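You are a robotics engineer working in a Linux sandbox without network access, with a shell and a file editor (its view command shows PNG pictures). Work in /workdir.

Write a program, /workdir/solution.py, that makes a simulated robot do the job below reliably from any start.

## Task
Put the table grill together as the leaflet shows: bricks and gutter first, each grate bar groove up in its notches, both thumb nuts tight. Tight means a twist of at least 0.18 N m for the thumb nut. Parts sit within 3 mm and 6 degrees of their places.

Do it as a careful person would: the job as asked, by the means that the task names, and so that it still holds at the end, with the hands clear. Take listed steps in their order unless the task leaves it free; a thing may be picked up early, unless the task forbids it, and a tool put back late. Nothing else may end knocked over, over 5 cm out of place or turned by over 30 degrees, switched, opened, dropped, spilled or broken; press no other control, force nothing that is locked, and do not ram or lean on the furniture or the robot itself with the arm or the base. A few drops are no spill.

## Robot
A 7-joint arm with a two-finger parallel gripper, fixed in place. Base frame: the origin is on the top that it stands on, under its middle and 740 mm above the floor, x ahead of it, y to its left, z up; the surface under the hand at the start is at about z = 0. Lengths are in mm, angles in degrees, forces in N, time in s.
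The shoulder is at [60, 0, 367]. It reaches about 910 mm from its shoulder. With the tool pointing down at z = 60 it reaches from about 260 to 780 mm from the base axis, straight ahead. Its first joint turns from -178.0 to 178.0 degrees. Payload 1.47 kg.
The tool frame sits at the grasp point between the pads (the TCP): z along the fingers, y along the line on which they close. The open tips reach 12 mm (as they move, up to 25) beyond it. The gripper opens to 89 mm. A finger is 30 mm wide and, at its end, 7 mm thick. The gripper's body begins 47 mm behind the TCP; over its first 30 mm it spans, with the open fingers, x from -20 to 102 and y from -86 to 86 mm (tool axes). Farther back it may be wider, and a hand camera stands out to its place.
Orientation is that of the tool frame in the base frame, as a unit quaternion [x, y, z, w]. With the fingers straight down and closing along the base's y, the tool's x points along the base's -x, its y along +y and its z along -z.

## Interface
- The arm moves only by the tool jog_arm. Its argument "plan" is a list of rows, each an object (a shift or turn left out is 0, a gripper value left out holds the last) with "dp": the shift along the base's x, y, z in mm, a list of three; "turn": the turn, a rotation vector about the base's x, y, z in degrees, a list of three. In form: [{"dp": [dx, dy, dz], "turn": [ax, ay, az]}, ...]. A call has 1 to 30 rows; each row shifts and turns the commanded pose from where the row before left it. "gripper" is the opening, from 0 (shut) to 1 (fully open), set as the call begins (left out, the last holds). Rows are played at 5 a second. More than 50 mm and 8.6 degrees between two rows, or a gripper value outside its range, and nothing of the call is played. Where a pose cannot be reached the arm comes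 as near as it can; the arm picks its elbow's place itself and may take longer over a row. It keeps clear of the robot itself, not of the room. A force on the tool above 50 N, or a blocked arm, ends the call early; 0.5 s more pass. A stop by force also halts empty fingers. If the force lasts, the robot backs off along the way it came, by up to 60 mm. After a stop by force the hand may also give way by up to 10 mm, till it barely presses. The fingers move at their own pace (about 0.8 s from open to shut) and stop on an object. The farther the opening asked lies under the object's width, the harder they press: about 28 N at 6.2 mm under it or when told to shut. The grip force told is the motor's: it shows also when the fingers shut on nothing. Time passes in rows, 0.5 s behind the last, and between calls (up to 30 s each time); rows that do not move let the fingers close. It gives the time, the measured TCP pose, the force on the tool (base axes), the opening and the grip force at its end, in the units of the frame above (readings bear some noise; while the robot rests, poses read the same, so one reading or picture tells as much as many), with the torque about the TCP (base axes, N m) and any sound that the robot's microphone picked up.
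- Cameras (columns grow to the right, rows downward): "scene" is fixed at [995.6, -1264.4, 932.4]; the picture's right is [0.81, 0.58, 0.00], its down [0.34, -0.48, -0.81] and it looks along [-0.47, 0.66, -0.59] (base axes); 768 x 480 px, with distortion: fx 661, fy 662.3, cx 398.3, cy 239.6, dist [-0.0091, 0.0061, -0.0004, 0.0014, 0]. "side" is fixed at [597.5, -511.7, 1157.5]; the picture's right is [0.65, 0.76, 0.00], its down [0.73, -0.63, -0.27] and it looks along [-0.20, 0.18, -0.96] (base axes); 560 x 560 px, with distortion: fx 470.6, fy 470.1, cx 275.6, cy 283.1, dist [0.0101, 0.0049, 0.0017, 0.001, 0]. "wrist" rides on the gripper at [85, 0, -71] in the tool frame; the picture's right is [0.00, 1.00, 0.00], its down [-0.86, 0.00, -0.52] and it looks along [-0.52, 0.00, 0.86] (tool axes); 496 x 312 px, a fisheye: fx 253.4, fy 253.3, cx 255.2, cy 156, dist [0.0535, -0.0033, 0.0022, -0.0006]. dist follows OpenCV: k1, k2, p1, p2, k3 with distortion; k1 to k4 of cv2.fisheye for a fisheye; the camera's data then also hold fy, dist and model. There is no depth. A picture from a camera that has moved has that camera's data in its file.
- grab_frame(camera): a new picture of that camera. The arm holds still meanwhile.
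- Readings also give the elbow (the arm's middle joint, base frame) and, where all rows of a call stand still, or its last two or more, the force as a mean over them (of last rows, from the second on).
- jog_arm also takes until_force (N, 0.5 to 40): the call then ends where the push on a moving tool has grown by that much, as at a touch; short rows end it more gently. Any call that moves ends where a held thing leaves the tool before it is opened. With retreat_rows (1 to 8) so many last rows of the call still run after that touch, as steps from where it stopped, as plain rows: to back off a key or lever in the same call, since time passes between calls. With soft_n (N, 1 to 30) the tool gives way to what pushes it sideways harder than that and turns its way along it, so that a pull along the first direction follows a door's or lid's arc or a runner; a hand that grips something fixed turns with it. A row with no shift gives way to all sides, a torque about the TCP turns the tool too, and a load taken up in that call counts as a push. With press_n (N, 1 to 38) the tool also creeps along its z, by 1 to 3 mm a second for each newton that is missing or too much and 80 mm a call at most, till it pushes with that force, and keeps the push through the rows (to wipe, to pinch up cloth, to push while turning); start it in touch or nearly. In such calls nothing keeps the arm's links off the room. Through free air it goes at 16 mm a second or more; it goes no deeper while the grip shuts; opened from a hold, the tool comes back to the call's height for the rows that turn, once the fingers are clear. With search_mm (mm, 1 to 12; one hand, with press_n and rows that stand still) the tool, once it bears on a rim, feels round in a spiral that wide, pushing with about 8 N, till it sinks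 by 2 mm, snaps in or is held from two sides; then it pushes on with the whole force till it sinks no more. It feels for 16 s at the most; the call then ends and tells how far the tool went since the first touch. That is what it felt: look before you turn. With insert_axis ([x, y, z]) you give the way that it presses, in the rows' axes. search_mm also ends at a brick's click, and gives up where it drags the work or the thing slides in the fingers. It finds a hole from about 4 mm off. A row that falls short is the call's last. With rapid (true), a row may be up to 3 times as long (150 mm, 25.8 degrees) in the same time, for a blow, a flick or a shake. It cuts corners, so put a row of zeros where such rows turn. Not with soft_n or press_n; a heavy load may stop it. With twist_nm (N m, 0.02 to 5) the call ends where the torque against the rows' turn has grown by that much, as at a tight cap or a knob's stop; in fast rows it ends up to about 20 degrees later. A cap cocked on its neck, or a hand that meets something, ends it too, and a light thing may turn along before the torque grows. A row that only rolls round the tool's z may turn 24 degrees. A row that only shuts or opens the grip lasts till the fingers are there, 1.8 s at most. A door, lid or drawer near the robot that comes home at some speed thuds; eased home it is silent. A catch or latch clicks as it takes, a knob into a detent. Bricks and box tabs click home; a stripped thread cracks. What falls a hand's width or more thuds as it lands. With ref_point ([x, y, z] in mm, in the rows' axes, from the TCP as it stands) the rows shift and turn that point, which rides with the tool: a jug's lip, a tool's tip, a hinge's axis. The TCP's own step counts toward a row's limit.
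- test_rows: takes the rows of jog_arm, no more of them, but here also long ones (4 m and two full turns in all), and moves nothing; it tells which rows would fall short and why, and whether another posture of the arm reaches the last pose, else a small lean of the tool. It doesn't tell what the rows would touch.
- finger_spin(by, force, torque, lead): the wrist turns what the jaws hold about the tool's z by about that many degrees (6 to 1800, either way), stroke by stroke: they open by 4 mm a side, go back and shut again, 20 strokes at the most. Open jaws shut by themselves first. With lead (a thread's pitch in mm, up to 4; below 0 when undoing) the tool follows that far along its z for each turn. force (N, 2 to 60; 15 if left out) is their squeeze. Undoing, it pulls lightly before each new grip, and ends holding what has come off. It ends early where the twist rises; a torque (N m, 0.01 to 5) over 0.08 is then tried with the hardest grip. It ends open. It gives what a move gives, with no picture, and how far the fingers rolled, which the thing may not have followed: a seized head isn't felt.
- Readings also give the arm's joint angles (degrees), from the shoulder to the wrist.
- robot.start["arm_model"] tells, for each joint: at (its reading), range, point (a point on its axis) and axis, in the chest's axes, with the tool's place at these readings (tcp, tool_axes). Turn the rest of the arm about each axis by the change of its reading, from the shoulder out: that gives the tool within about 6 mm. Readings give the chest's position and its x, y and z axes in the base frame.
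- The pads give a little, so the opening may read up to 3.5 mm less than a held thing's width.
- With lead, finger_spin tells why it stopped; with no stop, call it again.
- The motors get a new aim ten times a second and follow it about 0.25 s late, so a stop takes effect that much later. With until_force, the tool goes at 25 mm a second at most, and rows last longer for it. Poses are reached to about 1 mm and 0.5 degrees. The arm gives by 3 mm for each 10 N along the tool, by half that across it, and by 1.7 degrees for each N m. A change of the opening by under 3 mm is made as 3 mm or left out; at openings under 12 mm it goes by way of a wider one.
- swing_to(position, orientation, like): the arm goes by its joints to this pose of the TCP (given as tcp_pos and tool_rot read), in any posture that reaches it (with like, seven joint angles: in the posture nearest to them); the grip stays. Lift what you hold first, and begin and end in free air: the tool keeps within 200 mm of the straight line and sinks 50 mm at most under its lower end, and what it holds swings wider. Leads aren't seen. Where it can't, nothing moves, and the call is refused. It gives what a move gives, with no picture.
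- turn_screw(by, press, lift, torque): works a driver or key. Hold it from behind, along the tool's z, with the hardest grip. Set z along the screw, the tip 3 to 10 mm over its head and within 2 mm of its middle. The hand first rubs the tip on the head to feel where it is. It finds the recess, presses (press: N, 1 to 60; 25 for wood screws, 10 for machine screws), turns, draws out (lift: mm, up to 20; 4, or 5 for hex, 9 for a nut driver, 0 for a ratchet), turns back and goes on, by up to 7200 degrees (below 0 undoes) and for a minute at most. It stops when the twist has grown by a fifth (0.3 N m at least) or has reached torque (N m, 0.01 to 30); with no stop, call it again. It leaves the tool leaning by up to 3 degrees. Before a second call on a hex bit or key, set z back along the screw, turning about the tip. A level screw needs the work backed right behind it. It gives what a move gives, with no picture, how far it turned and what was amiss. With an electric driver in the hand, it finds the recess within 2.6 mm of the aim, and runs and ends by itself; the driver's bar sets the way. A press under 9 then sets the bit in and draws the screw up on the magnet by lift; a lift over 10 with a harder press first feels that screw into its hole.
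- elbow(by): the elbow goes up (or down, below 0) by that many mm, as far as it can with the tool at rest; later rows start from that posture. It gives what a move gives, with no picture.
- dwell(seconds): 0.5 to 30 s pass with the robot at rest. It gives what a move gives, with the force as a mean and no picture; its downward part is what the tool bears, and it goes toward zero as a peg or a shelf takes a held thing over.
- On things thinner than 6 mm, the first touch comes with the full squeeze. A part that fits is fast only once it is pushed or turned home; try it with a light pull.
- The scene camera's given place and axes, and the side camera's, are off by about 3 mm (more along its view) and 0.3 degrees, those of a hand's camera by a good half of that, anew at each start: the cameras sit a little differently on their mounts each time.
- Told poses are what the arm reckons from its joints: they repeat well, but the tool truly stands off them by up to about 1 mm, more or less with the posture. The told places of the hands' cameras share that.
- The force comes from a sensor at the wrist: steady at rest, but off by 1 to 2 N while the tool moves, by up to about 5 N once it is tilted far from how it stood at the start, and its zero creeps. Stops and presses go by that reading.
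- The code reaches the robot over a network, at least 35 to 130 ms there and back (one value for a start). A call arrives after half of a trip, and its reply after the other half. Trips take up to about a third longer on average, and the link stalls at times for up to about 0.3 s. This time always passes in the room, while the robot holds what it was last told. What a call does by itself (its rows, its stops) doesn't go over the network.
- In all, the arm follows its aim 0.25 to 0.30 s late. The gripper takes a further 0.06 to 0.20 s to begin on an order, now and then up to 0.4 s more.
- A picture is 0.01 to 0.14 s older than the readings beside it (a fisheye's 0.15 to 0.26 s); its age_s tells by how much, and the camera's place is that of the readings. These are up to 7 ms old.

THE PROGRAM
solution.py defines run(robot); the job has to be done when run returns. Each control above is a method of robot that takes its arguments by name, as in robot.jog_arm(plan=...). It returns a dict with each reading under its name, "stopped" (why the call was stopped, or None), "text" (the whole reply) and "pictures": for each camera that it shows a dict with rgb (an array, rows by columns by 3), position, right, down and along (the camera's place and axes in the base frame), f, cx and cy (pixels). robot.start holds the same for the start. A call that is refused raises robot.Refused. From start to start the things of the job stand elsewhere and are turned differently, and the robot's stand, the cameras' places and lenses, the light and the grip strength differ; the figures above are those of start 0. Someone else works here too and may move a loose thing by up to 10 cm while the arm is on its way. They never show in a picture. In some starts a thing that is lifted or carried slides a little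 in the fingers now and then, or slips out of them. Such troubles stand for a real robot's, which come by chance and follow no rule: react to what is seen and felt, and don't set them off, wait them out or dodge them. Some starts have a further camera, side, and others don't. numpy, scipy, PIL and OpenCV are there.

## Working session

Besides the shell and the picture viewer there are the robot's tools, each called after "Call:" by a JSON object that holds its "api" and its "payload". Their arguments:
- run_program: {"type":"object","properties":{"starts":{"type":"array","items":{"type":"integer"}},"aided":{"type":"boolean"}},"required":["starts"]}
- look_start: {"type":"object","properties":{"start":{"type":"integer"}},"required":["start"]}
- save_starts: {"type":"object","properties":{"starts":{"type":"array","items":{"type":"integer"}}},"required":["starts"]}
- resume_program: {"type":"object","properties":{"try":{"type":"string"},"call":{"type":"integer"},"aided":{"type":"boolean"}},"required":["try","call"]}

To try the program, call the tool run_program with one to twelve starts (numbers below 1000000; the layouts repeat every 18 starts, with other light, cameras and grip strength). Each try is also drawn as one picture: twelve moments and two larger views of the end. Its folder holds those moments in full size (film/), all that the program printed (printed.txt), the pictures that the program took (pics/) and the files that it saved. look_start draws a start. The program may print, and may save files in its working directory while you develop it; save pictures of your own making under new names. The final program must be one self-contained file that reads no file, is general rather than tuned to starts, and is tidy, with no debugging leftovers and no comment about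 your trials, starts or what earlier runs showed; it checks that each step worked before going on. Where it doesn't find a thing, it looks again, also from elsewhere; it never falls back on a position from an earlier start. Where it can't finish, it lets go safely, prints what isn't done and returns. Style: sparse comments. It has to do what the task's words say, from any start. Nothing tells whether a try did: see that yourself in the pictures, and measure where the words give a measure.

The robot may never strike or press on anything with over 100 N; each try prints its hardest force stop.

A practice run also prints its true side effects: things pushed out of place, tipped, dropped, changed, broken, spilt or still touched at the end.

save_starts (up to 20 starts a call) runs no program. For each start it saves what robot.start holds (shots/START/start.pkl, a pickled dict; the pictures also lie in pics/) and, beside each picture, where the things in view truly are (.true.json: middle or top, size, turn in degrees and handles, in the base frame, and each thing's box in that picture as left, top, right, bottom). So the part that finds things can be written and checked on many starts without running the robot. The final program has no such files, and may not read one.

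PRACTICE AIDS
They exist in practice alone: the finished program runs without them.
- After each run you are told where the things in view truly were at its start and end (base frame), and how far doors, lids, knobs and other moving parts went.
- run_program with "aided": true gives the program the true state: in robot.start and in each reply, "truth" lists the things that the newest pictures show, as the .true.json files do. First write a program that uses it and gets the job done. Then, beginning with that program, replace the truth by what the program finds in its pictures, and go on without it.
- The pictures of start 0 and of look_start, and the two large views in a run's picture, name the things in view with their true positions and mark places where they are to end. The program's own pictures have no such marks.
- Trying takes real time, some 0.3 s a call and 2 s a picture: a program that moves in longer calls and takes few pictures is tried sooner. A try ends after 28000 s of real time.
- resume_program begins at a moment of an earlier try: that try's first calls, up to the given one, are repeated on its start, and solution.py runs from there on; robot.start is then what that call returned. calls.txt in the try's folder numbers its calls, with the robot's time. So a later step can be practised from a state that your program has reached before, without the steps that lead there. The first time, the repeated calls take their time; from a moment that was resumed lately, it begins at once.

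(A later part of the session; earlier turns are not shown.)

```bash
cd /workdir && cat src/d_wfallen.py src/f_run.py src/t_debug.py
```

```text
CORNERS = np.array(list(itertools.product((-1, 1), repeat=3)))
EDGES = np.array([pair for pair in itertools.combinations(range(8), 2) if pair[0] ^ pair[1] in (1, 2, 4)])


class Overview:
    """A view's features cast on a level plane, without the edges that the known things explain."""

    HEIGHT, CELLS = 40, np.array([190, 190])

    def __init__(self, view, centre, kind, things):
        self.eye, self.centre, self.half = view.camera[:3, 3], centre, kind.size / 2
        self.layers = plan_view(view, centre, self.HEIGHT, self.CELLS, kind.colour)
        self.layers[..., 2] -= cv2.GaussianBlur(self.layers[..., 2], None, self.half[1:].max() * 2 / CELL)
        known = np.zeros_like(self.layers)
        for shape, pose in things:
            if shape.edges is not None:
                points = apply(pose, shape.edges[:, :3])
                seen = view.shows(points, things)
                starts, ends = (self.cast(points + k * shape.edges[:, 3:] @ pose[:3, :3].T)[seen] for k in (-1.5, 1.5))
                for start, end in zip(starts, ends):
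                    twice = complex(np.exp(2j * np.arctan2(*(end - start)[::-1])))
                    cv2.line(known, start.round().astype(int), end.round().astype(int), (twice.real, twice.imag, 0), 3)
        self.layers -= known * np.maximum((known * self.layers).sum(2, keepdims=True), 0)

    def cast(self, points):
        rays = points - self.eye
        spots = self.eye[:2] + rays[..., :2] * (self.HEIGHT - self.eye[2]) / np.minimum(rays[..., 2:], -20)
        return ((spots - self.centre) / CELL + self.CELLS).astype(np.float32)

    def along(self, starts, ends, count):
        """The mean features along lines."""
        shares = ((np.arange(count) + 0.5) / count).astype(np.float32)
        return sum(cv2.remap(self.layers, starts + share * (ends - starts), None, cv2.INTER_LINEAR)
                   for share in shares) / count

    def support(self, poses):
        """How well the view shows the part's bounding box with its middle at each of these poses."""
        turns, middles = poses[:, :3, :3], poses[:, None, :3, 3]
        corners = self.cast(CORNERS * self.half @ turns.transpose(0, 2, 1) + middles)
        eye, faces = (self.eye - middles) @ turns, CORNERS[EDGES].sum(1) / 2
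        seen = (eye * faces > self.half).any(2)
        score = 0
        for edges, count, weight in ((faces[:, 0] == 0, 8, 0.6), (faces[:, 0] != 0, 2, 0.4)):
            starts, ends = corners[:, EDGES[edges, 0]], corners[:, EDGES[edges, 1]]
            cos, sin, _ = self.along(starts, ends, count).transpose(2, 0, 1)
            x, y = (ends - starts).transpose(2, 0, 1)
            length = np.hypot(x, y) * seen[:, edges] + 1e-3
            match = (cos * (x * x - y * y) + 2 * sin * x * y) / (x * x + y * y + 1)
            score += weight * (match * length).sum(1) / length.sum(1)
        inner = (corners + corners.reshape(-1, 2, 4, 2).mean(2).repeat(4, 1)) / 2
        return score + 0.7 * self.along(inner[:, :4], inner[:, 4:], 5)[..., 2].mean(1)


def scatter(kind, spot, count, random):
    """Random poses of the middle of a part that has fallen here."""
    half = kind.size / 2
    chance = np.array([np.exp(-size[2] / 25) for _, size in kind.lies])
    lies = np.array([lie[:3, :3].T for lie, _ in kind.lies])[random.choice(len(chance), count, p=chance / chance.sum())]
    leaning = random.random(count) < 0.6
    angles = np.c_[random.uniform(-180, 180, count), random.normal(0, 18, (count, 2)) * leaning[:, None]]
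    turns = Rotation.from_euler("ZYX", angles, degrees=True).as_matrix() @ lies
    heights = np.abs(turns[:, 2]) @ half + 100 * random.random(count) ** 2
    return rigid(np.c_[spot + random.normal(0, 55, (count, 2)), heights], turns)


def discover(views, kind, spot, things):
    """Scores and poses, in any attitude, where the views show a part that has fallen about this spot; best first."""
    def support(poses):
        scores = sum(overview.support(poses) for overview in overviews) / len(overviews)
        bottoms = poses[:, 2, 3] - np.abs(poses[:, 2, :3]) @ half
        return scores + np.minimum(bottoms + 1, 0) / 20

    def leaders(poses, scores, count):
        """The best poses that differ from one another."""
        order = np.argsort(-scores)
        axes = poses[order, :3, 0] * np.sign(poses[order, :1, 0])
        cells = np.c_[poses[order, :3, 3] / 12, axes * half[0] / 12].round()
        chosen = order[np.sort(np.unique(cells, axis=0, return_index=True)[1])[:count]]
        return poses[chosen], scores[chosen]

    overviews = [Overview(view, spot, kind, things) for view in views]
    random, half = np.random.default_rng(0), kind.size / 2
    spread = np.r_[half[0] / 8 + 2, 4, 4, np.degrees(4 / half[1:].max()), np.full(2, np.degrees(6 / half[0]))]
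    batches = (scatter(kind, spot, 20000, random) for _ in range(10))
    poses, scores = map(np.concatenate, zip(*(leaders(batch, support(batch), 100) for batch in batches)))
    for count in (1000, 500, 300, 200, 150, 100, 60, 40, 30, 20, 20, 20):
        poses, _ = leaders(poses, scores, count)
        tries = 12000 // len(poses)
        steps = random.normal(size=(len(poses), tries, 6)) * spread * np.linspace(0, 1.2, tries)[:, None]
        tried = poses[:, None] @ from_vector(steps.reshape(-1, 6)).reshape(-1, tries, 4, 4)
        scores = support(tried.reshape(-1, 4, 4)).reshape(-1, tries)
        poses, scores = tried[np.arange(len(tried)), scores.argmax(1)], scores.max(1)
    poses, scores = leaders(poses, scores, 10)
    return list(zip(scores, poses @ frame(z=-half[2])))


def contrast(views, shape, pose, edges, things):
    """How clearly the views show these edges of the shape, from 0 to 1; None if they are hidden."""
    traces = Traces.joined(view.traces(shape.showing(edges), pose, things, 1.2) for view in views)
    if traces and len(traces.points) > len(edges) / 3:
        offset, weight = traces.nearest(1.2)
        return np.mean(np.sqrt(weight) * np.exp(-offset ** 2))
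    return None


def hollowness(views, kind, pose, things):
    """Above 0 if the views show the part's top darker in its hollows than at both rims; below 0 if it is flat."""
    _, width, height = kind.size
    y, x = np.meshgrid(np.linspace(-1, 1, 21) * (width / 2 + 1), kind.hollows)
    points, dips = apply(pose, np.dstack([x, y, np.full_like(x, height)])), []
    for view in views:
        _, aside, above = apply(inv(pose), view.camera[:3, 3])
        if above > abs(aside):
            grey = view.sample(view.image, view.project(points)).sum(2)[view.shows(points[:, 10], things)] + 30
            dips.extend(np.minimum(grey[:, :6].max(1), grey[:, -6:].max(1)) / grey[:, 5:-5].min(1) - 1)
    return np.clip(10 * np.percentile(dips, 40) - 0.9, -0.5, 0.5) if dips else 0


def snap(views, kind, pose, things):
    """Fits a fallen part by its upper edges, as its sides may mirror the table. Returns the pose and its contrast."""
    middle, lever = frame(z=kind.size[2] / 2), np.maximum(kind.size[[1, 0, 0]] / 2, 15)
    edges = kind.shape.edges[(kind.shape.edges[:, :3] - middle[:3, 3])[:, 1:] @ pose[2, 1:3] > -3.5]
    pose, _ = refine(views, kind.shape.showing(edges), pose, np.r_[4, 3, 3, np.degrees(3 / lever)], things, middle)
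    depth = -apply(pose @ middle, CORNERS * kind.size / 2)[:, 2].min()
    return pose, (contrast(views, kind.shape, pose, edges, things) or 0) - max(depth - 2, 0) / 20


def settle(views, kind, guesses, things):
    """The pose of a fallen part that fits best from these guesses, rolled as its marks tell, and its contrast."""
    def merit(pose, fit):
        marks, blanks = (None if edges is None else contrast(views, kind.shape, pose, edges, things)
                         for edges in (kind.marks, kind.blanks))
        fit += 0.15 if marks is None else marks - (0.4 if blanks is None else blanks)
        return fit + (hollowness(views, kind, pose, things) if kind.hollows else 0)

    starts = (kind.rolled(guess, angle) for guess in guesses for angle in range(0, 360, 30))
    best, _ = max((snap(views, kind, start, things) for start in starts), key=lambda fit: fit[1])
    rolls = sorted((kind.rolled(best, angle) for angle in range(0, 360, 90)), key=tilt)
    fits = [snap(views, kind, pose, things) for pose in rolls[:2 if kind.reversible else 4]]
    return max(fits, key=lambda fit: merit(*fit))


def run(robot):
    job = Job(robot)
    try:
        job.prepare()
        for kind in LEAFLET_ORDER:
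            while job.vacant(kind):
                job.install(kind)
    except (Trouble, robot.Refused) as trouble:
        print(f"Stopped: {trouble}.")
    job.withdraw()
    undone = [f"{len(job.vacant(kind))} x {kind.name}" for kind in LEAFLET_ORDER if job.vacant(kind)]
    print("Not in place: " + ", ".join(undone) if undone else "The grill is put together.")


import pickle, time, os, traceback
np.set_printoptions(precision=2, suppress=True, linewidth=200)
LOG = open('log.txt', 'w'); VIEWS = []; NCALL = [0]; T0 = time.time()
def log(*a): print(*a, file=LOG, flush=True)
def v6(p): return to_vector(p)
KNOWN = ("joints allow a turn about the tool's z of", 'stopped', 'text', 't', 'tcp_pos', 'tool_rot', 'ft_force', 'mean force', 'wrist_torque', 'gripper_width', 'gripper_force', 'joint angles', 'elbow', 'chest position', 'chest axes', 'pictures', 'truth')
class Proxy:
    def __init__(s, r): s.r = r; s.start = r.start; s.Refused = r.Refused; s._g = 0
    def __getattr__(s, n):
        def call(**k):
            NCALL[0] += 1
            r = getattr(s.r, n)(**k)
            if n != 'grab_frame':
                if n == 'finger_spin': log('    TEXT', r['stopped'])
                o = {a: b for a, b in k.items() if a not in ('plan', 'like', 'orientation', 'position')}
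                log(f"    #{NCALL[0]} t={r.get('t')} {n} {len(k.get('plan', ()))} {o} p={r['tcp_pos']} w={r['gripper_width']}/{r['gripper_force']} F={r['ft_force']} M={r['wrist_torque']}" + (f" J={np.round(r['joint angles']).astype(int)}" if n == 'swing_to' else ''), (r['stopped'] or '')[:70],
                    *[f'{a}={b}' for a, b in r.items() if a not in KNOWN and 'stopped' not in a])
            s.last = r; s.grip = r.get('gripper_force', getattr(s, '_g', 0)); s._g = s.grip
            return r
        return call
def spy(owner, name, fmt):
    f = owner[name] if isinstance(owner, dict) else getattr(owner, name)
    def g(*a, **k):
        r = f(*a, **k)
        try: fmt(r, *a, **k)
        except Exception: log(traceback.format_exc())
        return r
    if isinstance(owner, dict): owner[name] = g
    else: setattr(owner, name, g)
def state(job):
    return dict(correction=job.correction, box=job.box, area=job.area, racks=[(s is BAR_RACK, p) for s, p in job.racks], model=job.arm.model, chest=job.arm.chest, aim=job.arm.aim,
                parts=[(LEAFLET_ORDER.index(p.kind), p.pose, p.seat) for p in job.parts])
def on_look(view, job, *a):
    view.n = NCALL[0]
    pickle.dump(dict(pic=job.arm.robot.last['pictures']['wrist'], pose=job.arm.pose, w=job.arm.width, state=state(job), truth=job.arm.robot.last.get('truth')), open(f'view{NCALL[0]:04d}.pkl', 'wb'))
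    log(f'  LOOK {NCALL[0]}', 'aim error', difference(job.arm.aim, job.arm.pose))
    for t in job.arm.robot.last.get('truth') or ():
        c = apply(inv(job.arm.pose), t['centre'])
        if norm(c) < 85 and job.arm.robot.grip > 5: log('  TRUE in hand', t['name'], c, 'yaw %.0f' % ((t['yaw'] - heading(job.arm.pose) + 45) % 90 - 45), 'tilt', t['tilt'])
spy(Job, 'look', on_look)
def shape_name(s): return next((k.name for k in LEAFLET_ORDER if k.shape is s), 'box')
def on_refine(r, views, shape, pose, spread, things=(), axes=np.eye(4), credit=0):
    if len(views) > 1: return
    log(f'  refine {shape_name(shape)} share {r[1]:.2f} change', v6(inv(pose @ axes) @ r[0] @ axes), 'at', r[0][:3, 3], '%.2f' % heading(r[0]))
    pickle.dump((views[0].n, shape_name(shape), pose, r[0]), open('fits.pkl', 'ab'))
spy(globals(), 'refine', on_refine)
spy(globals(), 'slide', lambda r, view, shape, pose, *a: log('  slide %.2f' % (inv(pose) @ r)[0, 3]))
spy(globals(), 'search', lambda r, view, shape, *a: log('  search', shape_name(shape), np.array([x[0] for x in r])))
spy(Job, 'plan', lambda r, job, part, grips, *a, **k: log(f'  plan {part.kind.name}', r and f'grip {grips.index(r.grip)} take psi %.0f give psi %.0f' % (heading(r.take @ r.grip.pose), heading(job.box @ r.goal @ r.grip.pose))))
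spy(Job, 'refind_firebox', lambda r, job, part: log('  REFIND'))
_lower = Job.lower
def lower(job, goal, entry, slack):
    arm = job.arm; mv = arm.move; tries = []
    def move(pose, step=30.0, **o):
        r = mv(pose, step, **o)
        if o.get('until_force') == 1.5:
            d = difference(goal, arm.pose); R = job.box[:3, :3].T
            tries.append(1); log('  TRY uvz', R @ d[:3], 'rot', R @ d[3:], 'F', R @ arm.force, 'M', R @ arm.torque)
        return r
    arm.move = move
    try: r = _lower(job, goal, entry, slack)
    finally: del arm.move
    log('  LOWER', r, len(tries))
    if r and FEEL and entry in (12, 22, 35) and arm.holding:
        home = arm.aim; arm.move(raised(home, 4)); mid = arm.aim; out = []
        for axis in (0, 1):
            e = job.box[:3, axis]; ends = []
            for sign in (1, -1):
                arm.move(frame(*e * 3.5 * sign) @ mid, step=0.5, until_force=1.5)
                ends.append(difference(goal, arm.pose)[:3] @ e); arm.move(mid)
            out += ['uv'[axis], np.array(ends), 'mid %.2f' % np.mean(ends)]
        log('  WINDOW', entry, *out); arm.move(home, step=1)
    return r
Job.lower = lower
spy(Job, 'pick', lambda r, job, part, grip: log('  HELD', r))
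spy(Job, 'find_in_hand', lambda r, job, view, part: log('  INHAND', part.kind.name, '0 lifted'))
spy(Job, 'is_still_there', lambda r, job, part: log('  THERE', part.kind.name, r))
spy(Job, 'draw_out', lambda r, job, part, *a: log('DRAWN', part.kind.name))
spy(Job, 'put_down', lambda r, *a: log('PUT BACK'))
spy(Job, 'is_seated', lambda r, *a: log('  SEATED', r))
_prepare = Job.prepare
def prepare(job):
    _prepare(job)
Job.prepare = prepare
FEEL = False; EXTRA = []
def on_install(r, job, kind):
    log(f'DONE {kind.name} call {NCALL[0]} real {time.time() - T0:.0f}')
    pickle.dump(state(job), open(f'state{NCALL[0]:04d}.pkl', 'wb'))
spy(Job, 'install', on_install)
spy(Job, 'prepare', lambda r, job: (log('PREPARED call', NCALL[0], v6(job.correction), [job.missing(k) for k in LEAFLET_ORDER]), pickle.dump(state(job), open(f'state{NCALL[0]:04d}.pkl', 'wb'))))
def restore(robot, path):
    s = pickle.load(open(path, 'rb')); robot.start = dict(robot.start, arm_model=s['model']); robot.start['chest position'] = s['chest']
    NCALL[0] = int(path[-8:-4]); job = Job(robot); job.arm.aim = s['aim']
    job.correction, job.box, job.area, job.racks = s['correction'], s['box'], s['area'], [(BAR_RACK if k else RAIL_RACK, p) for k, p in s['racks']]
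    job.parts = [Part(LEAFLET_ORDER[k], p, None if q is None else min(LEAFLET_ORDER[k].seats, key=lambda x: norm(x - q))) for k, p, q in s['parts']]
    return job
def desc(kind, p): return f'{kind.middle(p).round(1)} h {heading(p):.0f} tilt {tilt(p):.0f} y_z {p[2, 1]:.2f}'
def true_near(job, kind, p):
    T = [t for t in job.arm.robot.last.get('truth') or () if kind.name.split()[-1] in t['name']]
    t = min(T, key=lambda t: norm(np.array(t['centre']) - kind.middle(p)), default=None)
    return t and (t['centre'], t['yaw'], t['tilt'])
_around = Job.look_around
def around(job, kind, pose):
    views = _around(job, kind, pose); job.seen = [v.n for v in views]; return views
Job.look_around = around
_sight = Job.sight
def sight(job, part):
    guess = part.pose; r = _sight(job, part)
    log('SIGHT', part.kind.name, r, job.seen, desc(part.kind, part.pose), 'true', true_near(job, part.kind, part.pose))
    pickle.dump(dict(kind=LEAFLET_ORDER.index(part.kind), fell=guess, found=r and part.pose, views=job.seen, truth=job.arm.robot.last.get('truth'), part=job.parts.index(part), label=LABEL[0]), open(f'drop{NCALL[0]:04d}.pkl', 'wb'))
    return r
Job.sight = sight; LABEL = [None]
spy(globals(), 'discover', lambda r, *a: log('  discover', np.array([x[0] for x in r])))
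spy(globals(), 'settle', lambda r, *a: log('  settle %.2f' % r[1]))
spy(Job, 'is_settled', lambda r, job, part: log('SETTLED', r, part.seat is not None))
spy(Job, 'transfer', lambda r, job, part, plan: log('TRANSFER', r, desc(part.kind, job.box @ plan.goal)))
_retrieve = Job.retrieve
def retrieve(job, part, seat):
    log('FELL', NCALL[0], part.kind.name, 'from', part.pose[:3, 3].round()); pickle.dump(dict(state(job), fallen=job.parts.index(part)), open(f'state{NCALL[0]:04d}.pkl', 'wb'))
    _retrieve(job, part, seat)
Job.retrieve = retrieve
_insert = Job.insert
def insert(job, part, goal):
    """Lets the held part fall somewhere on its way, if the test asks for it."""
    key = (part.kind.name, len(job.vacant(part.kind)))
    if not DROPS or key in DROPPED or RNG[0].random() > DROPS.get(part.kind, 0):
        DROPPED.add(key); return _insert(job, part, goal)
    DROPPED.add(key); arm, rng = job.arm, RNG[0]
    end = job.above(job.box @ goal @ inv(part.held), part.kind, job.box @ goal)
    j0, j1, f = arm.posture(arm.aim), arm.posture(end), np.clip(rng.uniform(-0.3, 1.1), 0, 1)
    arm.swing(arm.forward(j0 + f * (j1 - j0))[0]); arm.holding = None
    arm.wait(5, gripper=min(1, (arm.width + 30) / 88)); log('FORCED', part.kind.name, 'f %.2f' % f)
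    raise Lost('forced')
Job.insert = insert; DROPS = None; DROPPED = set(); RNG = [None]
def rolltest(job, kind):
    """Lays a part on the bench in each roll, and looks at it."""
    part = max(job.loose(kind), key=lambda each: norm(each.pose[:2, 3]))
    LABEL[0] = part.pose; ok = job.sight(part); LABEL[0] = None
    part.pose = frame(*kind.middle(part.pose)[:2], kind.rest, heading(part.pose))
    plan = job.plan_transfer(part, [g for g in kind.fetching_grips if tilt(g.lie) < 1], np.eye(4), kind.tipping_grips)
    if not plan or not job.transfer(part, plan): log('ROLLTEST no fetch'); return
    for angle in (90, 180, -90, 0):
        now = [g for g in kind.tipping_grips if tilt(part.pose @ g.lie) < 25]
        then = [g for g in kind.tipping_grips if tilt(frame(roll=angle) @ g.lie) < 1]
        plan = job.plan_transfer(part, now, frame(pitch=90), then)
        if not plan or not job.transfer(part, plan): log('ROLLTEST failed'); return
        plan = job.plan_transfer(part, then, np.eye(4), kind.tipping_grips)
        if not plan or not job.transfer(part, plan): log('ROLLTEST failed'); return
        LABEL[0] = want = part.pose; job.sight(part); LABEL[0] = None
        log('ROLL', kind.name, angle, 'error', difference(want @ frame(z=kind.size[2] / 2), part.pose @ frame(z=kind.size[2] / 2)))
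        part.pose = min((kind.rolled(part.pose @ frame(yaw=y), a) for a in (0, 90, 180, 270) for y in (0, 180)), key=lambda p: norm(difference(want, p)[3:]))
    job.is_settled(part)
ROLLS = ()
def run(robot):
    robot = Proxy(robot); RNG[0] = np.random.default_rng(int(robot.start['pictures']['wrist']['rgb'].sum()) if 'wrist' in robot.start['pictures'] else 0)
    try:
        if RESUME:
            job = restore(robot, RESUME); fallen = pickle.load(open(RESUME, 'rb')).get('fallen')
            if fallen is not None:
                part = job.parts[fallen]; DROPPED.add((part.kind.name, len(job.vacant(part.kind)))); job.retrieve(part, job.vacant(part.kind)[0])
        else: job = Job(robot); job.prepare()
        for kind in LEAFLET_ORDER[:UPTO]:
            if kind in ROLLS: rolltest(job, kind)
            while job.vacant(kind): job.install(kind)
        for kind in LEAFLET_ORDER[UPTO:]:
            if kind in ROLLS: rolltest(job, kind)
    except Exception:
        log(traceback.format_exc()); print(traceback.format_exc()[-100:]); robot.grab_frame(camera='scene')
    job.withdraw(); print([len(job.vacant(k)) for k in LEAFLET_ORDER])
```

```bash
cd /workdir && sed -n 1,300p src/e_job.py
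```

```text
CARRY_HEIGHT = 155
HEADROOM = 305  # how far to the left of the firebox the raised wrist is clear of the fireplace
ATTEMPTS = 10
FIRST_LOOKS = ((290, -330, 0), (420, -120, 0), (250, -520, -90))
# Camera places (x and y from the firebox, yaw, pitch) and what tends to lie there.
LOOKOUTS = (
    ((260, -90, 0, 20), (BRICK, NUT)),
    ((260, 190, 0, 20), (NUT, HANDLE, BRICK)),
    ((175, 290, 0, 10), (RAIL, GUTTER, SHIELD, HANDLE)),
    ((80, 390, 90, 10), (RAIL, GUTTER, SHIELD, HANDLE)),
    ((80, -320, -90, 20), (BAR,)),
)
FURTHER_LOOKOUTS = ((260, 290, 0, 20), (130, 350, 90, 10), (150, 230, 0, 10), (170, 0, 0, 10), (260, -120, 0, 20),
                    (170, -300, -90, 20), (0, -340, -90, 20))
# Places before the firebox, in its frame, where a fallen part can be laid down.
BENCH = [frame(x, y, 0, yaw) for x in range(-155, 206, 45) for y in (-170, -205, -240) for yaw in range(0, 360, 30)]
NUDGES = [shift(0.55 * np.sqrt(k + 1), 137.5 * k) for k in range(1, 19)]
SAG = 4.5  # how far a part may slide down in the fingers
TWIST = 0.26  # N m, with a margin over the 0.18 that count as tight


class Workplace:
    """What is known of the things on the table, and the looks that tell it."""

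    def __init__(self, robot):
        self.arm = Arm(robot)
        self.correction = np.eye(4)
        self.box = None
        self.area = None
        self.parts, self.racks, self.misses = [], [], []

    def things(self, *but, box=None):
        """The known (shape, pose) on the table."""
        box = self.box if box is None else box
        parts = [(part.kind.shape, part.pose if part.seat is None else box @ part.seat)
                 for part in self.parts if part not in but]
        return [(FIREBOX, box), *parts, (ROBOT_FOOT, np.eye(4))]

    def loose(self, kind):
        return [part for part in self.parts if part.kind is kind and part.seat is None]

    def vacant(self, kind):
        return [seat for seat in kind.seats if not any(part.seat is seat for part in self.parts)]

    def missing(self, kind):
        return len(kind.seats) - sum(part.kind is kind for part in self.parts)

    def missed(self, pose):
        """How often a grasp has failed on a part in this pose."""
        return sum(norm(miss[:3, 3] - pose[:3, 3]) < 4 for miss, _ in self.misses)

    def clearance(self, shape, pose, part, limit=5):
        """How near a shape comes to things other than the part, up to the limit."""
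        near = [thing for thing in self.things(part) + self.racks if norm(thing[1][:2, 3] - pose[:2, 3]) < 350]
        return min([gap(shape, pose, *thing, limit) for thing in near], default=limit)

    def inset(self, shape, pose):
        """How far a shape lies within the area of the job's things."""
        points = apply(pose, shape.corners)[:, :2]
        return min((points - self.area[:, 0]).min(), (self.area[:, 1] - points).min())

    def overhang(self, tool, opening):
        """The cost of reaching out beyond the job's things, where furniture may stand."""
        points = apply(tool, hand(opening).skin[::8])
        return max(0, (self.area[:, 0] - points[:, :2]).max() - 50, (points[:, :2] - self.area[:, 1]).max() - 40) / 5

    def aloft(self, tool, rise=0.0):
        """The tool's pose, raised: clear of the robot's foot, and with the wrist leaning in from the table's end."""
        x, y, z = tool[:3, 3]
        _, aside, up = apply(tool, WRIST) - (x, y, z)
        allowed = np.arcsin(np.clip((self.box[1, 3] + HEADROOM - y) / np.hypot(aside, up), -0.5, 1))
        lean = frame(roll=max(0, np.degrees(np.arctan2(aside, up) - allowed)))
        return rigid((max(x, 305) if abs(y) < 190 else x, y, z + rise), (lean @ tool)[:3, :3])

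    def look(self, pose=None):
        if pose is not None:
            self.arm.swing(pose)
        self.arm.wait()
        return View(self.arm.picture(), self.arm.pose, self.arm.width, self.correction)

    def viewpoint(self, camera, target):
        """A pose of the tool that has the camera in this place and the target in the picture, if there is one."""
        for turn in sorted(range(-150, 181, 30), key=abs):
            yaw = heading(self.arm.aim) + turn
            ahead, _, up = apply(frame(yaw=-yaw), target - camera)
            pitch = 20 + np.degrees(np.arctan2(ahead, -up))
            tool = downward(*camera, yaw, pitch) @ inv(frame(*CAMERA_PLACE))
            if (-5 < pitch < 45 and np.allclose(self.aloft(tool), tool) and self.overhang(tool, 12) < 2
                    and self.arm.posture(tool) is not None):
                return tool
        return None

    def look_around(self, kind, pose):
        """Views from up to three sides of a part that may lie about here."""
        middle, views = kind.middle(pose), []
        height = max(300, apply(pose, kind.shape.corners)[:, 2].max() + 150)
        self.arm.grip(12)
        for across in (-115, 115, 0, -190, 190, -55, 55, -250, 250):
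            cameras = (apply(frame(*middle[:2], height, heading(pose)), (along, across, 0)) for along in (0, -90, 90))
            tools = (self.viewpoint(camera, middle) for camera in cameras)
            if len(views) < 3 and (tool := next((tool for tool in tools if tool is not None), None)) is not None:
                views.append(self.look(tool))
        return views

    def find_firebox(self):
        for swing, (x, y, yaw) in itertools.product((30, 180), FIRST_LOOKS):
            view = self.look(downward(x, y, 250, yaw))
            for _, pose in search(view, FIREBOX, (100, 76, 35), dark, 0.25, frame(x, y, 0, 90), 120, swing)[:1]:
                turned = [downward(*(pose[:2, 3] + 35 * np.array(corner)), 250, yaw)
                          for corner, yaw in (((1, -1), 90), ((1, 1), -90), ((1, 0), 180))]
                views = [view] + [self.look(tool) for tool in turned]
                correction, self.box = calibrate(views, FIREBOX, pose)
                if all(refine([each], FIREBOX, self.box, (1, 1, 0, 0, 0, 0.5))[1] > 0.5 for each in views):
                    self.correction = correction
                    return
        raise Trouble("the firebox was not found")

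    def fit_firebox(self, view, guess, spread):
        return refine([view], FIREBOX_TOP, guess, (spread, spread, 0, 0, 0, spread / 2), self.things(box=guess)[1:])

    def refind_firebox(self, part):
        """Looks at the whole firebox, with the part in hand, in case that it has been moved."""
        for ahead in (0, 70, -50):
            view = self.look(downward(*self.box[:2, 3], 270, heading(self.arm.aim)) @ frame(ahead))
            part.pose = view.tool @ part.held
            guesses = [guess for reach, swing in ((20, 8), (110, 25))
                       for _, guess in search(view, FIREBOX_TOP, (100, 76), dark, 0, self.box, reach, swing)[:1]]
            pose, share = max((self.fit_firebox(view, guess, 4) for guess in (self.box, *guesses)), key=lambda fit: fit[1])
            if share > 0.5:
                self.box = pose if norm(difference(self.box, pose)) > 2 else self.box
                return
        raise Trouble("the firebox is not where it was")

    def detect(self, view, kind, guess, reach, swing, things, allowance=0.0):
        """The level poses about the guess, clear of the things, where the view shows a part of the kind; best first."""
        swing, least = 0 if kind is NUT else swing, kind.merit - allowance
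        candidates, found = [], []
        for score, pose in search(view, kind.shape, kind.levels, kind.colour, least - 1, guess, reach, swing):
            if any(gap(kind.shape, pose, *thing) < -3 for thing in things):
                continue
            pose, share = fit(view, kind, pose, things)
            if score + share > least and share > 0.5 - allowance and self.missed(pose) < 3:
                candidates.append((score + share, pose))
        for _, pose in sorted(candidates, key=lambda candidate: -candidate[0]):
            if all(gap(kind.shape, pose, *thing) > -1 for thing in things + [(kind.shape, other) for other in found]):
                found.append(pose)
        return found

    def survey(self, *kinds):
        further = [(place, LEAFLET_ORDER) for place in FURTHER_LOOKOUTS]
        for (x, y, yaw, pitch), likely in (*LOOKOUTS, *further):
            wanted = [kind for kind in likely if kind in kinds and self.missing(kind)]
            camera = downward(*(self.box[:2, 3] + (x, y)), 305, yaw, pitch)
            tool = camera @ inv(frame(*CAMERA_PLACE))
            if not wanted or self.arm.posture(tool) is None:
                continue
            view = self.look(tool)
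            for kind in wanted:
                guess = frame(*apply(camera, (-150, 0, 250))[:2], kind.rest, 90 * (kind is BAR))
                swing = 90 if kind in (BRICK, HANDLE) or likely is LEAFLET_ORDER else 30
                found = self.detect(view, kind, guess, 230, swing, self.things())
                self.parts += [Part(kind, pose) for pose in found[:self.missing(kind)]]

    def sight(self, part):
        """Looks for a fallen part about its pose, in any attitude. False if it isn't seen."""
        kind, things = part.kind, self.things(part)
        views = self.look_around(kind, part.pose)
        if len(views) < 2:
            return False
        found = [(score, pose) for score, pose in discover(views, kind, kind.middle(part.pose)[:2], things)
                 if all(gap(kind.shape, pose, *thing) > -5 for thing in things)]
        if not found:
            return False
        pose, clarity = settle(views, kind, [pose for _, pose in found[:2]], things)
        if found[0][0] + clarity < 1.05:
            return False
        part.pose = pose
        return True

    def locate(self, part):
        """Finds a fallen part, searching ever farther around. False if it isn't found."""
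        kind, last = part.kind, part.pose
        for step in (np.eye(4), *(shift(length, bearing) for length in (130, 260) for bearing in range(0, 360, 60))):
            part.pose = guess = step @ last
            if self.inset(NUT.shape, guess) > -40 or guess is last:
                if self.sight(part) and (norm(kind.middle(part.pose)[:2] - kind.middle(guess)[:2]) < 25
                                         and abs(part.pose[:3, 0] @ guess[:3, 0]) > 0.9 or self.sight(part)):
                    return True
        return False

    def prepare(self):
        self.find_firebox()
        self.survey(*LEAFLET_ORDER)
        self.racks = [(rack, part.pose) for kind, rack in ((RAIL, RAIL_RACK), (SHIELD, RAIL_RACK), (BAR, BAR_RACK))
                      for part in self.loose(kind)]
        points = np.vstack([apply(pose, shape.skin) for shape, pose in self.things()[:-1]])
        self.area = np.c_[points.min(0), points.max(0)][:2]


@dataclass
class Plan:
    """How to move a part: by which grip, from which of its equal poses, and to which pose in the firebox's frame."""

    grip: Grip
    take: np.ndarray
    goal: np.ndarray


class Planner(Workplace):
    """Chooses grips and poses that keep the hand clear of things."""

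    def above(self, tool, kind, pose):
        """The tool's pose for carrying a part over this pose."""
        heights = apply(pose, kind.shape.corners)[:, 2]
        return self.aloft(tool, max(CARRY_HEIGHT - heights.min(), heights.max() + 75 - tool[2, 3]))

    def vantage(self, tool, kind, pose):
        """The tool's pose, moved on until the camera stands beyond the near end of the part."""
        beyond = apply(inv(tool) @ pose, kind.shape.corners)[:, 0].max() + 5 - CAMERA_PLACE[0]
        further = tool @ frame(max(beyond, 0))
        return tool if self.arm.posture(further) is None else further

    def posture_above(self, tool, kind, pose):
        """The arm's posture above this pose of the tool; None unless both are in reach."""
        return None if self.arm.posture(tool) is None else self.arm.posture(self.above(tool, kind, pose))

    def room(self, tool, opening, part):
        """The cost of having the hand here, by how near it comes to things."""
        if tilt(tool) < 113 or hand(opening).bottom(tool) < 0.3:
            return np.inf
        least = self.clearance(hand(opening), tool, part)
        return 5 - least + 4 * max(0, 1.5 - least) + self.overhang(tool, opening)

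    def blindness(self, tool):
        """The cost of placing with the camera turned away from the firebox's middle."""
        return norm(apply(inv(self.box) @ tool, CAMERA_PLACE)[:2] * (1, 0.5)) / 100

    def takes(self, part, pose, grips, turns):
        """The costs, grips and equal poses for taking the part from a pose, best first."""
        options = []
        for grip, yaw in itertools.product(grips, turns):
            take = pose @ frame(yaw=yaw)
            tool = take @ grip.pose
            failures = sum(norm(difference(tool, miss)) < 10 for _, miss in self.misses if grip.lie is not None)
            options.append((grip.cost + self.room(tool, grip.opening, part) + 8 * failures, grip, take))
        return sorted(options, key=lambda option: option[0])

    def can_take(self, part, pose, grips):
        return any(cost < 14 and self.posture_above(take @ grip.pose, part.kind, take) is not None
                   for cost, grip, take in self.takes(part, pose, grips, part.kind.turns))

    def plan(self, part, grips, turns, goals, limit=np.inf, suits=lambda pose: True):
        """The cheapest way to bring the part to one of the goals for its grip, if any is cheaper than the limit."""
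        @functools.cache
        def gives(grip):
            tools = [(self.box @ goal @ inv(grip.held), goal) for goal in goals(grip)]
            options = [(self.room(tool, grip.release, part) + self.blindness(tool), tool, goal) for tool, goal in tools]
            return sorted(options, key=lambda option: option[0])

        def travel(start, end):
            way = (self.arm.forward(joints)[0] for joints in np.linspace(start, end, 7)[1:-1])
            return abs(end[6] - start[6]) / 200 + max(self.overhang(tool, 40) for tool in way) / 2

        best = None
        for cost, grip, take in self.takes(part, part.pose, grips, turns):
            if cost >= limit or (start := self.posture_above(take @ grip.pose, part.kind, take)) is None:
                continue
            cost += travel(self.arm.joints, start)
            for more, tool, goal in gives(grip):
                if cost + more >= limit or (end := self.posture_above(tool, part.kind, self.box @ goal)) is None:
                    continue
                more += travel(start, end)
                if cost + more < limit and suits(self.box @ goal):
                    limit, best = cost + more, Plan(grip, take, goal)
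        return best

    def plan_seating(self, part, seat, grips, turns, limit=np.inf):
        goals = [seat @ frame(yaw=yaw) for yaw in part.kind.turns]
        return self.plan(part, grips, turns, lambda grip: goals, limit)

    def plan_transfer(self, part, grips, stance, later):
        """A way to rest the part on the bench, with a grip's lie in this stance, so that `later` grips can take it."""
        @functools.cache
        def places(lie):
            resting = stance @ inv(np.frombuffer(lie).reshape(4, 4))
            goals = (spot @ raised(resting, -shape.bottom(resting)) for spot in BENCH)
            return [goal for goal in goals if self.inset(shape, self.box @ goal) > -10
                    and all(self.clearance(shape, raised(self.box @ goal, z), part, 13) > 12 for z in (0, 30, 60))]

        shape = part.kind.shape
        return self.plan(part, grips, part.kind.turns if part.kind is NUT else (0,),
                         lambda grip: places(grip.lie.tobytes()), 30, lambda pose: self.can_take(part, pose, later))

    def is_free(self, part, pose):
        """Whether the part could be gripped and lifted straight up from this pose."""
        kind = part.kind
        return (all(self.clearance(kind.shape, raised(pose, height), part) > 4 for height in range(15, 120, 15))
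                and any(self.clearance(hand(grip.opening), pose @ frame(yaw=yaw) @ grip.pose, part) > 1.5
```

```bash
cd /workdir && sed -n 300,610p src/e_job.py
```

```text
                and any(self.clearance(hand(grip.opening), pose @ frame(yaw=yaw) @ grip.pose, part) > 1.5
                        for grip in kind.grips for yaw in kind.turns))

    def plan_tug(self, part):
        """The grip, the tool's pose and the shift by which a part can be drawn free, if there are any."""
        kind, options = part.kind, []
        for cost, grip, take in self.takes(part, part.pose, kind.tugs, kind.turns):
            before = take @ grip.pose @ frame(z=-35)
            if cost < np.inf and self.posture_above(before, kind, take) is not None:
                options.append((cost + self.room(before, grip.opening, part), grip, take @ grip.pose))
        for _, grip, tool in sorted(options, key=lambda option: option[0])[:2]:
            for length, bearing in itertools.product(range(20, 141, 20), range(0, 360, 30)):
                way = [shift(each, bearing) for each in range(10, length + 11, 10)]
                if (self.inset(kind.shape, way[-1] @ part.pose) > -15
                        and all(self.is_free(part, step @ part.pose) for step in way[-2:])
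                        and all(self.clearance(kind.shape, step @ part.pose, part) > 2
                                and self.clearance(hand(grip.opening), step @ tool, part) > 0 for step in way)):
                    return grip, tool, way[-1]
        return None


class Handler(Planner):
    """Takes parts up and puts them down."""

    def draw_out(self, part, grip, tool, change):
        """Drags a part over the table."""
        arm, before = self.arm, tool @ frame(z=-35)
        high = self.above(before, part.kind, part.pose)
        arm.grip(grip.opening)
        arm.swing(high)
        if arm.move(before, step=5, until_force=8) and arm.move(tool, step=3, until_force=5):
            arm.grip(0)
            arm.move(change @ raised(tool, 1), step=3, until_force=8)
            part.pose = frame(*(arm.pose - tool)[:2, 3]) @ part.pose
            arm.grip(grip.opening)
        arm.move(arm.aim @ frame(z=-35))
        arm.move(high)

    def is_still_there(self, part):
        """Looks at the part from close by. After a grasp has failed here, a doubtful look is passed."""
        pose, share = refine([self.look()], part.kind.shape, part.pose, (0.3, 0.3, 0, 0, 0, 0.2), self.things(part),
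                             credit=20)
        return share > 0.4 and norm(difference(part.pose, pose)) < 3 or self.missed(part.pose) > 0

    def line_up(self, part, grip):
        """Centres the fingers on a fallen part by a look from close by."""
        part.pose, _ = refine([self.look()], part.kind.shape, part.pose, (0, 2.5, 0, 0, 0, 1), self.things(part),
                              inv(grip.held))
        return self.arm.move(part.pose @ grip.pose @ frame(z=-30), step=3, until_force=5)

    def pick(self, part, grip):
        """Takes the part and lifts it to carrying height. False if the fingers didn't get it."""
        arm, tool, fallen = self.arm, part.pose @ grip.pose, grip.lie is not None
        high = self.above(tool, part.kind, part.pose)
        taken = (arm.move(tool @ frame(z=-30) if fallen else raised(tool, 30), step=5, until_force=8)
                 and (self.line_up(part, grip) if fallen else self.is_still_there(part))
                 and (arm.move(tool := part.pose @ grip.pose, step=3, until_force=5)
                      or fallen and norm(difference(arm.pose, tool)[:3]) < 3))
        if taken:
            arm.grip(0)
            taken = abs(arm.width - grip.width) < (min(7, grip.width / 2) if fallen else 2)
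        if taken:
            arm.holding = arm.width
            part.held = frame(*apply(inv(arm.pose), tool[:3, 3]) * (1, 0, 1)) @ grip.held
            taken = arm.move(raised(tool, 40), step=5, until_force=9) if fallen else arm.move(raised(tool, 24), step=8)
            if not taken:
                arm.move(tool, step=3, until_force=9)
        if not taken:
            self.misses.append((part.pose, tool))
            arm.grip(grip.opening)
            arm.move_to_height(max(arm.aim[2, 3], tool[2, 3] + 30))
        arm.move(high)
        return taken

    def touch_down(self, level):
        """Lowers the tool toward this level until it bears. Returns how far above it that is."""
        self.arm.move_to_height(level - 2, step=0.8, until_force=1.5)
        return self.arm.pose[2, 3] - level

    def lower(self, goal, entry, slack):
        """Feels the held part down to the goal, trying around where it catches. False if it stays caught."""
        arm, level = self.arm, goal[2, 3]
        arm.move(raised(goal, entry + 20))
        arm.move(raised(goal, entry + SAG + 3), step=2.5, until_force=2)
        centre, nudges, lowest = arm.aim, iter(NUDGES), np.inf
        while (height := self.touch_down(level)) > slack:
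            arm.move_to_height(level + height + 3)
            if height < lowest - 2.5:
                centre, nudges, lowest = arm.aim, iter(NUDGES), height
                continue
            nudge = next(nudges, None)
            aside = centre if nudge is None else nudge @ centre
            arm.move(raised(aside, arm.aim[2, 3] - centre[2, 3]), step=1, until_force=3)
            if nudge is None:
                return self.touch_down(level) < slack + SAG
        return True

    def rise(self, part):
        """Lifts the hand straight out and up to carrying height."""
        arm, tool = self.arm, self.arm.aim
        high = self.above(tool, part.kind, tool @ part.held)
        if high[2, 3] > tool[2, 3] + 10:
            arm.move_to_height(min(high[2, 3], tool[2, 3] + part.kind.entry + 20), step=10)
            arm.move(high)

    def let_go(self, part, opening):
        self.arm.grip(opening)
        self.rise(part)

    def put_down(self, part, grip, pose):
        """Brings the held part to this pose on the table or in its rack."""
        arm, tool = self.arm, pose @ inv(part.held)
        self.rise(part)
        arm.swing(self.above(tool, part.kind, pose))
        self.lower(tool, 15, 10)
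        arm.move_to_height(tool[2, 3] - 4, step=0.8, until_force=3)
        part.pose = pose
        self.let_go(part, grip.release if grip.lie is None else grip.opening)

    def hover(self, part, plan):
        part.pose = plan.take
        self.arm.grip(plan.grip.opening)
        self.arm.swing(self.above(plan.take @ plan.grip.pose, part.kind, plan.take))

    def transfer(self, part, plan):
        """Moves a fallen part to its goal on the table. False if the fingers didn't get it."""
        self.hover(part, plan)
        taken = self.pick(part, plan.grip)
        if taken:
            self.put_down(part, plan.grip, self.box @ plan.goal)
        return taken

    def find_in_hand(self, view, part):
        """Corrects where the part sits in the fingers."""
        spread = {RAIL: (0, 0.3, 2, 0.5, 0.1, 0.5), BRICK: (1, 0.3, 2, 0.1, 0.2, 0.3), HANDLE: (1, 0.3, 1, 0.1, 0.2, 0.3),
                  NUT: (0, 0.3, 0.5, 0.1, 0.2, 0.3)}.get(part.kind, (0.2, 0.3, 0.5, 0.1, 0.1, 0.3))
        part.pose, _ = refine([view], part.kind.shape, view.tool @ part.held, spread, axes=inv(part.held))
        part.held = inv(view.tool) @ part.pose

    def insert(self, part, goal):
        """Sets the held part into its seat. False if it doesn't go in."""
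        kind = part.kind
        view = self.look(self.above(self.box @ goal @ inv(part.held), kind, self.box @ goal))
        self.find_in_hand(view, part)
        box, share = self.fit_firebox(view, self.box, 0.5)
        if share < 0.55 or norm(difference(self.box, box)) > 1.5:
            self.refind_firebox(part)
            box = self.box
            self.arm.swing(self.above(box @ goal @ inv(part.held), kind, box @ goal))
        return self.lower(box @ goal @ inv(part.held), kind.entry, kind.slack)

    def tighten(self):
        """Spins the held nut down its thread until the twist tells that it is tight."""
        arm, lowest, turned = self.arm, self.arm.pose[2, 3] - 6, 0
        arm.holding = None
        while turned < 4000:
            reply = arm.robot.finger_spin(by=900, torque=TWIST, lead=1)
            arm.read(reply)
            arm.aim, turned = arm.pose, turned + max(reply["fingers rolled"], 300)
            if "rose to the torque" in arm.stopped and turned > 1400:
                return
            arm.move_to_height(max(arm.pose[2, 3], lowest))
        raise Trouble("a thumb nut did not get tight")

    def withdraw(self):
        """Sets down whatever is still held and raises the hand clear."""
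        arm = self.arm
        with contextlib.suppress(Trouble, arm.robot.Refused):
            if arm.holding:
                arm.move_to_height(0, step=3, until_force=3)
                arm.grip(arm.width + 10)
        with contextlib.suppress(arm.robot.Refused):
            arm.move_to_height(max(arm.aim[2, 3], 250), step=15)

    def is_seated(self, part, goal):
        """Looks from where the hand has risen to, and if need be from nearer the firebox's middle."""
        kind, target = part.kind, self.box @ goal
        tool = self.vantage(self.arm.aim, kind, target)
        for share_of_way in (0, 0.3):
            view = self.look(frame(*share_of_way * (self.box[:2, 3] - apply(tool, CAMERA_PLACE)[:2])) @ tool)
            part.pose, share = refine([view], kind.shape, target, (2, 2, 0.5, 0.2, 0.2, 1), self.things(part))
            if share > 0.4 and norm(difference(target, part.pose)[:3]) < 3:
                return True
        return False


class Job(Handler):
    """The leaflet's steps, and what to do when a part has fallen."""

    def carry(self, part, plan):
        """Takes the part to its seat and lets go of it there. False if it stays where it was."""
        home = part.pose
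        try:
            if not self.pick(part, plan.grip) or not self.insert(part, plan.goal):
                return False
            if part.kind is NUT:
                self.tighten()
            self.let_go(part, plan.grip.release)
            return True
        finally:
            if self.arm.holding:
                self.put_down(part, plan.grip, home)

    def fill(self, seat, part, plan):
        """Takes the part to the seat and checks it there. False if it has to be looked for."""
        if not self.carry(part, plan):
            return self.missed(part.pose) < 2
        part.insertions += 1
        if part.kind is NUT or self.is_seated(part, plan.goal):
            part.seat = seat
        return part.seat is seat

    def is_settled(self, part):
        """Whether a fallen part stands upright where it can be taken the usual way, or has kept to its seat."""
        kind, middle = part.kind, part.kind.middle(part.pose)
        if abs(part.pose[2, 0]) > 0.06 or tilt(part.pose) > (22 if kind is BAR else 9):
            return False
        level = frame(*middle[:2], -kind.shape.bottom(np.eye(4)), heading(part.pose))
        seat = min(self.vacant(kind), key=lambda each: norm(kind.middle(self.box @ each) - middle))
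        if norm(kind.middle(self.box @ seat) - middle) < 8:
            level[2, 3] = seat[2, 3]
            if part.insertions > 1:
                part.seat = seat
                return True
        elif kind.rescues or any(gap(kind.shape, level, *rack) < -1 for rack in self.racks):
            level[2, 3] = kind.rest
        if (abs(kind.middle(level)[2] - middle[2]) > (7 if kind is BAR else 4) or self.missed(level) > 1
                or not self.can_take(part, level, kind.grips)):
            return False
        part.pose = level
        return True

    def set_right(self, part, seat):
        """Moves a fallen part one step nearer to standing upright in a free place."""
        kind, flat, on_end = part.kind, np.eye(4), frame(pitch=90)
        upright, rolled = ([grip for grip in kind.fetching_grips if (tilt(grip.lie) < 1) == wanted] for wanted in (1, 0))
        laying, tipping = ([grip for grip in kind.tipping_grips if (tilt(grip.lie) < 1) == wanted] for wanted in (1, 0))
        if kind.rescues:
            if plan := self.plan_seating(part, seat, kind.rescues, (0,), 25):
                self.hover(part, plan)
                return self.fill(seat, part, plan)
            plan = self.plan_transfer(part, rolled, flat, kind.rescues)
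        elif not (plan := self.plan_transfer(part, upright + laying, flat, kind.grips)):
            if plan := self.plan_transfer(part, tipping, on_end, laying):
                if not self.transfer(part, plan):
                    return False
                plan = self.plan_transfer(part, laying, flat, kind.grips)
            else:
                plan = self.plan_transfer(part, rolled, flat, tipping + laying)
        if plan is None:
            raise Trouble(f"a {kind.name} has fallen where it cannot be taken up")
        return self.transfer(part, plan)

    def retrieve(self, part, seat):
        """Finds a part that has fallen, and sees to it until it is seated or can be taken the usual way."""
        for _ in range(ATTEMPTS):
            if not self.locate(part):
                return self.parts.remove(part)
            if self.is_settled(part):
                return
            try:
                self.set_right(part, seat)
            except Lost:
                part.pose = self.arm.pose @ part.held
            if part.seat is not None:
                return
        raise Trouble(f"a fallen {part.kind.name} could not be set right")

    def attempt(self, part, seat):
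        """Goes for a loose part. False if it doesn't lie as it should."""
        kind = part.kind
        if kind.tugs and not self.is_free(part, part.pose) and (tug := self.plan_tug(part)):
            self.draw_out(part, *tug)
            return True
        plan = self.plan_seating(part, seat, kind.grips, kind.turns)
        if plan is None:
            return False
        self.arm.grip(plan.grip.opening)
        view = self.look(self.vantage(self.above(plan.take @ plan.grip.pose, kind, plan.take), kind, plan.take))
        found = (self.detect(view, kind, plan.take, 20, 8, self.things(part), 0.3)
                 or self.detect(view, kind, plan.take, 120, 90, self.things(part)))
        if not found:
            return False
        part.pose = found[0]
        return norm(difference(plan.take, part.pose)) > 8 or self.fill(seat, part, plan)

    def install(self, kind):
        """Puts one more part of the kind in its place."""
        seat = self.vacant(kind)[0]
        for _ in range(ATTEMPTS):
            if not self.loose(kind):
                self.survey(kind)
            if not self.loose(kind):
                raise Trouble(f"no {kind.name} was found")
            part = max(self.loose(kind), key=lambda each: norm(each.pose[:2, 3]))
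            try:
                in_order = self.attempt(part, seat)
            except Lost:
                part.pose, in_order = self.arm.pose @ part.held, False
            if not in_order:
                self.retrieve(part, seat)
            if part.seat is not None:
                return
        raise Trouble(f"a {kind.name} could not be put in place")
```

```bash
cd /workdir && cat sm.py lg.py ins.py; ls; ls runs 2>/dev/null | tail -20
```

```text
import sys,re,glob
for d in sorted(glob.glob(f'/workdir/runs/{sys.argv[1]}*'),key=lambda x:int(x.split('start')[1])):
    L=open(d+'/log.txt').read().split('\n');out=[];cur='';fell=[]
    for l in L:
        if l.startswith('  LOWER'): cur+=l.split()[2]+('' if 'True' in l else '!')+','
        if l.startswith('PUT BACK'): cur+='PB,'
        if l.startswith('  plan'): cur+='.'
        if 'left the tool' in l: cur+='LOST,'
        if l.startswith('  HELD') and 'False' in l: cur+='NH,'
        if l.startswith('DRAWN'): cur+='DR,'
        if l.startswith('FELL'): fell.append(l)
        if l.startswith('  SEATED False'): cur+='NS,'
        if l.startswith('    #') and 'stopped' in l and 'as much as' not in l and 'twist' not in l and 'left the' not in l: cur+='['+l.split()[0]+']'
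        if 'leant' in l: cur+='(LEANT)'
        if l.startswith('DONE'): out.append(l.split()[2 if l.split()[2]!='call' else 1][:3]+cur[1:].rstrip(','));cur=''
    print(d.split('_start')[-1],' '.join(out),'|',cur,[x for x in L if 'Trouble:' in x or 'Error' in x][-1:])
    for f in fell: print('     ',f)
import sys,re
d,a,b=sys.argv[1],int(sys.argv[2]),int(sys.argv[3]);mode=sys.argv[4] if len(sys.argv)>4 else ''
import glob
n=0
for l in open(glob.glob(f'/workdir/runs/{d}')[0]+'/log.txt'):
    l=l.rstrip()
    m=re.match(r'    #(\d+)',l)
    if m: n=int(m.group(1))
    if a<=n<=b:
        if m:
            if 'q' in mode and 'stopped' not in l and 'sound' not in l: continue
            if 'q' in mode and 'as much as' in l and 't' not in mode: continue
            l=re.sub(r' t=\S+','',l).replace('jog_arm','j').replace("'",'').replace(', ',' ').replace('until_force','uf')[3:170]
        if l.startswith('  LOOK'): l=l.split('aim')[0]
        if l.startswith('  refine'): l=l.replace('change','')
        print(re.sub(r' +',' ',l))
import glob,re,sys,numpy as np
for name in sys.argv[2:]:
  print(name)
  for f in sorted(sum((glob.glob(f'runs/{p}*/log.txt') for p in sys.argv[1].split(',')),[])):
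    L=[l for l in open(f) if not l.startswith('    #')]
    for i,l in enumerate(L):
        if l.startswith('  INHAND') and name in l:
            t=[x for x in L[i-4:i] if 'TRUE in hand' in x and name in x]
            j=i
            while j<len(L)-1 and not L[j].startswith('  LOWER'): j+=1
            tr=[x for x in L[i:j] if 'TRY' in x]; b=[x for x in L[i:j] if 'refine box' in x]
            if not tr: continue
            sq=lambda s:re.sub(r' +',' ',s)
            print(f[5:16],sq(t[-1].split(name)[1].strip()) if t else '', '|',sq(L[i-1].split('share')[1].split('at')[0]).replace('change',''),'| box',b[0].split('share')[1].split()[0],b[0].split(']')[0].split()[-1],'|',sq(tr[-1].split('uvz')[1].split('rot')[0]),L[j].split()[1][0],L[j].split()[2])
ba.py
base.py
bench.pkl
bench.py
bench_old.pkl
bias.py
boxF.pkl
boxfit.pkl
boxfit_old.pkl
cal.pkl
cand.pkl
cand.py
cp.py
dbox.py
dd.py
dev.py
dimfit.py
disc.pkl
disc2.pkl
ed.py
ev.py
geo.py
ghosts.pkl
ghosts.py
he0.npy
ih.py
ih2.py
ins.py
lg.py
mk.sh
mkf.sh
mkx.sh
mont.py
off.py
pics
pl.py
rect.py
runs
seg.py
shots
sl.pkl
sl.py
slides.py
sm.py
solution.py
src
src_old020
src_old023
src_old025
src_old027
src_old028
src_old030
src_old031
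start0
sv.py
t.py
t2.py
t3.py
tr.py
up.py
v
v1.py
026_start29
027_start23
027_start29
028_start30
028_start31
028_start32
028_start33
028_start36
028_start37
029_start32
029_start36
030_start22
030_start23
030_start29
030_start31
030_start33
030_start36
030_start40
030_start41
031_start0
```

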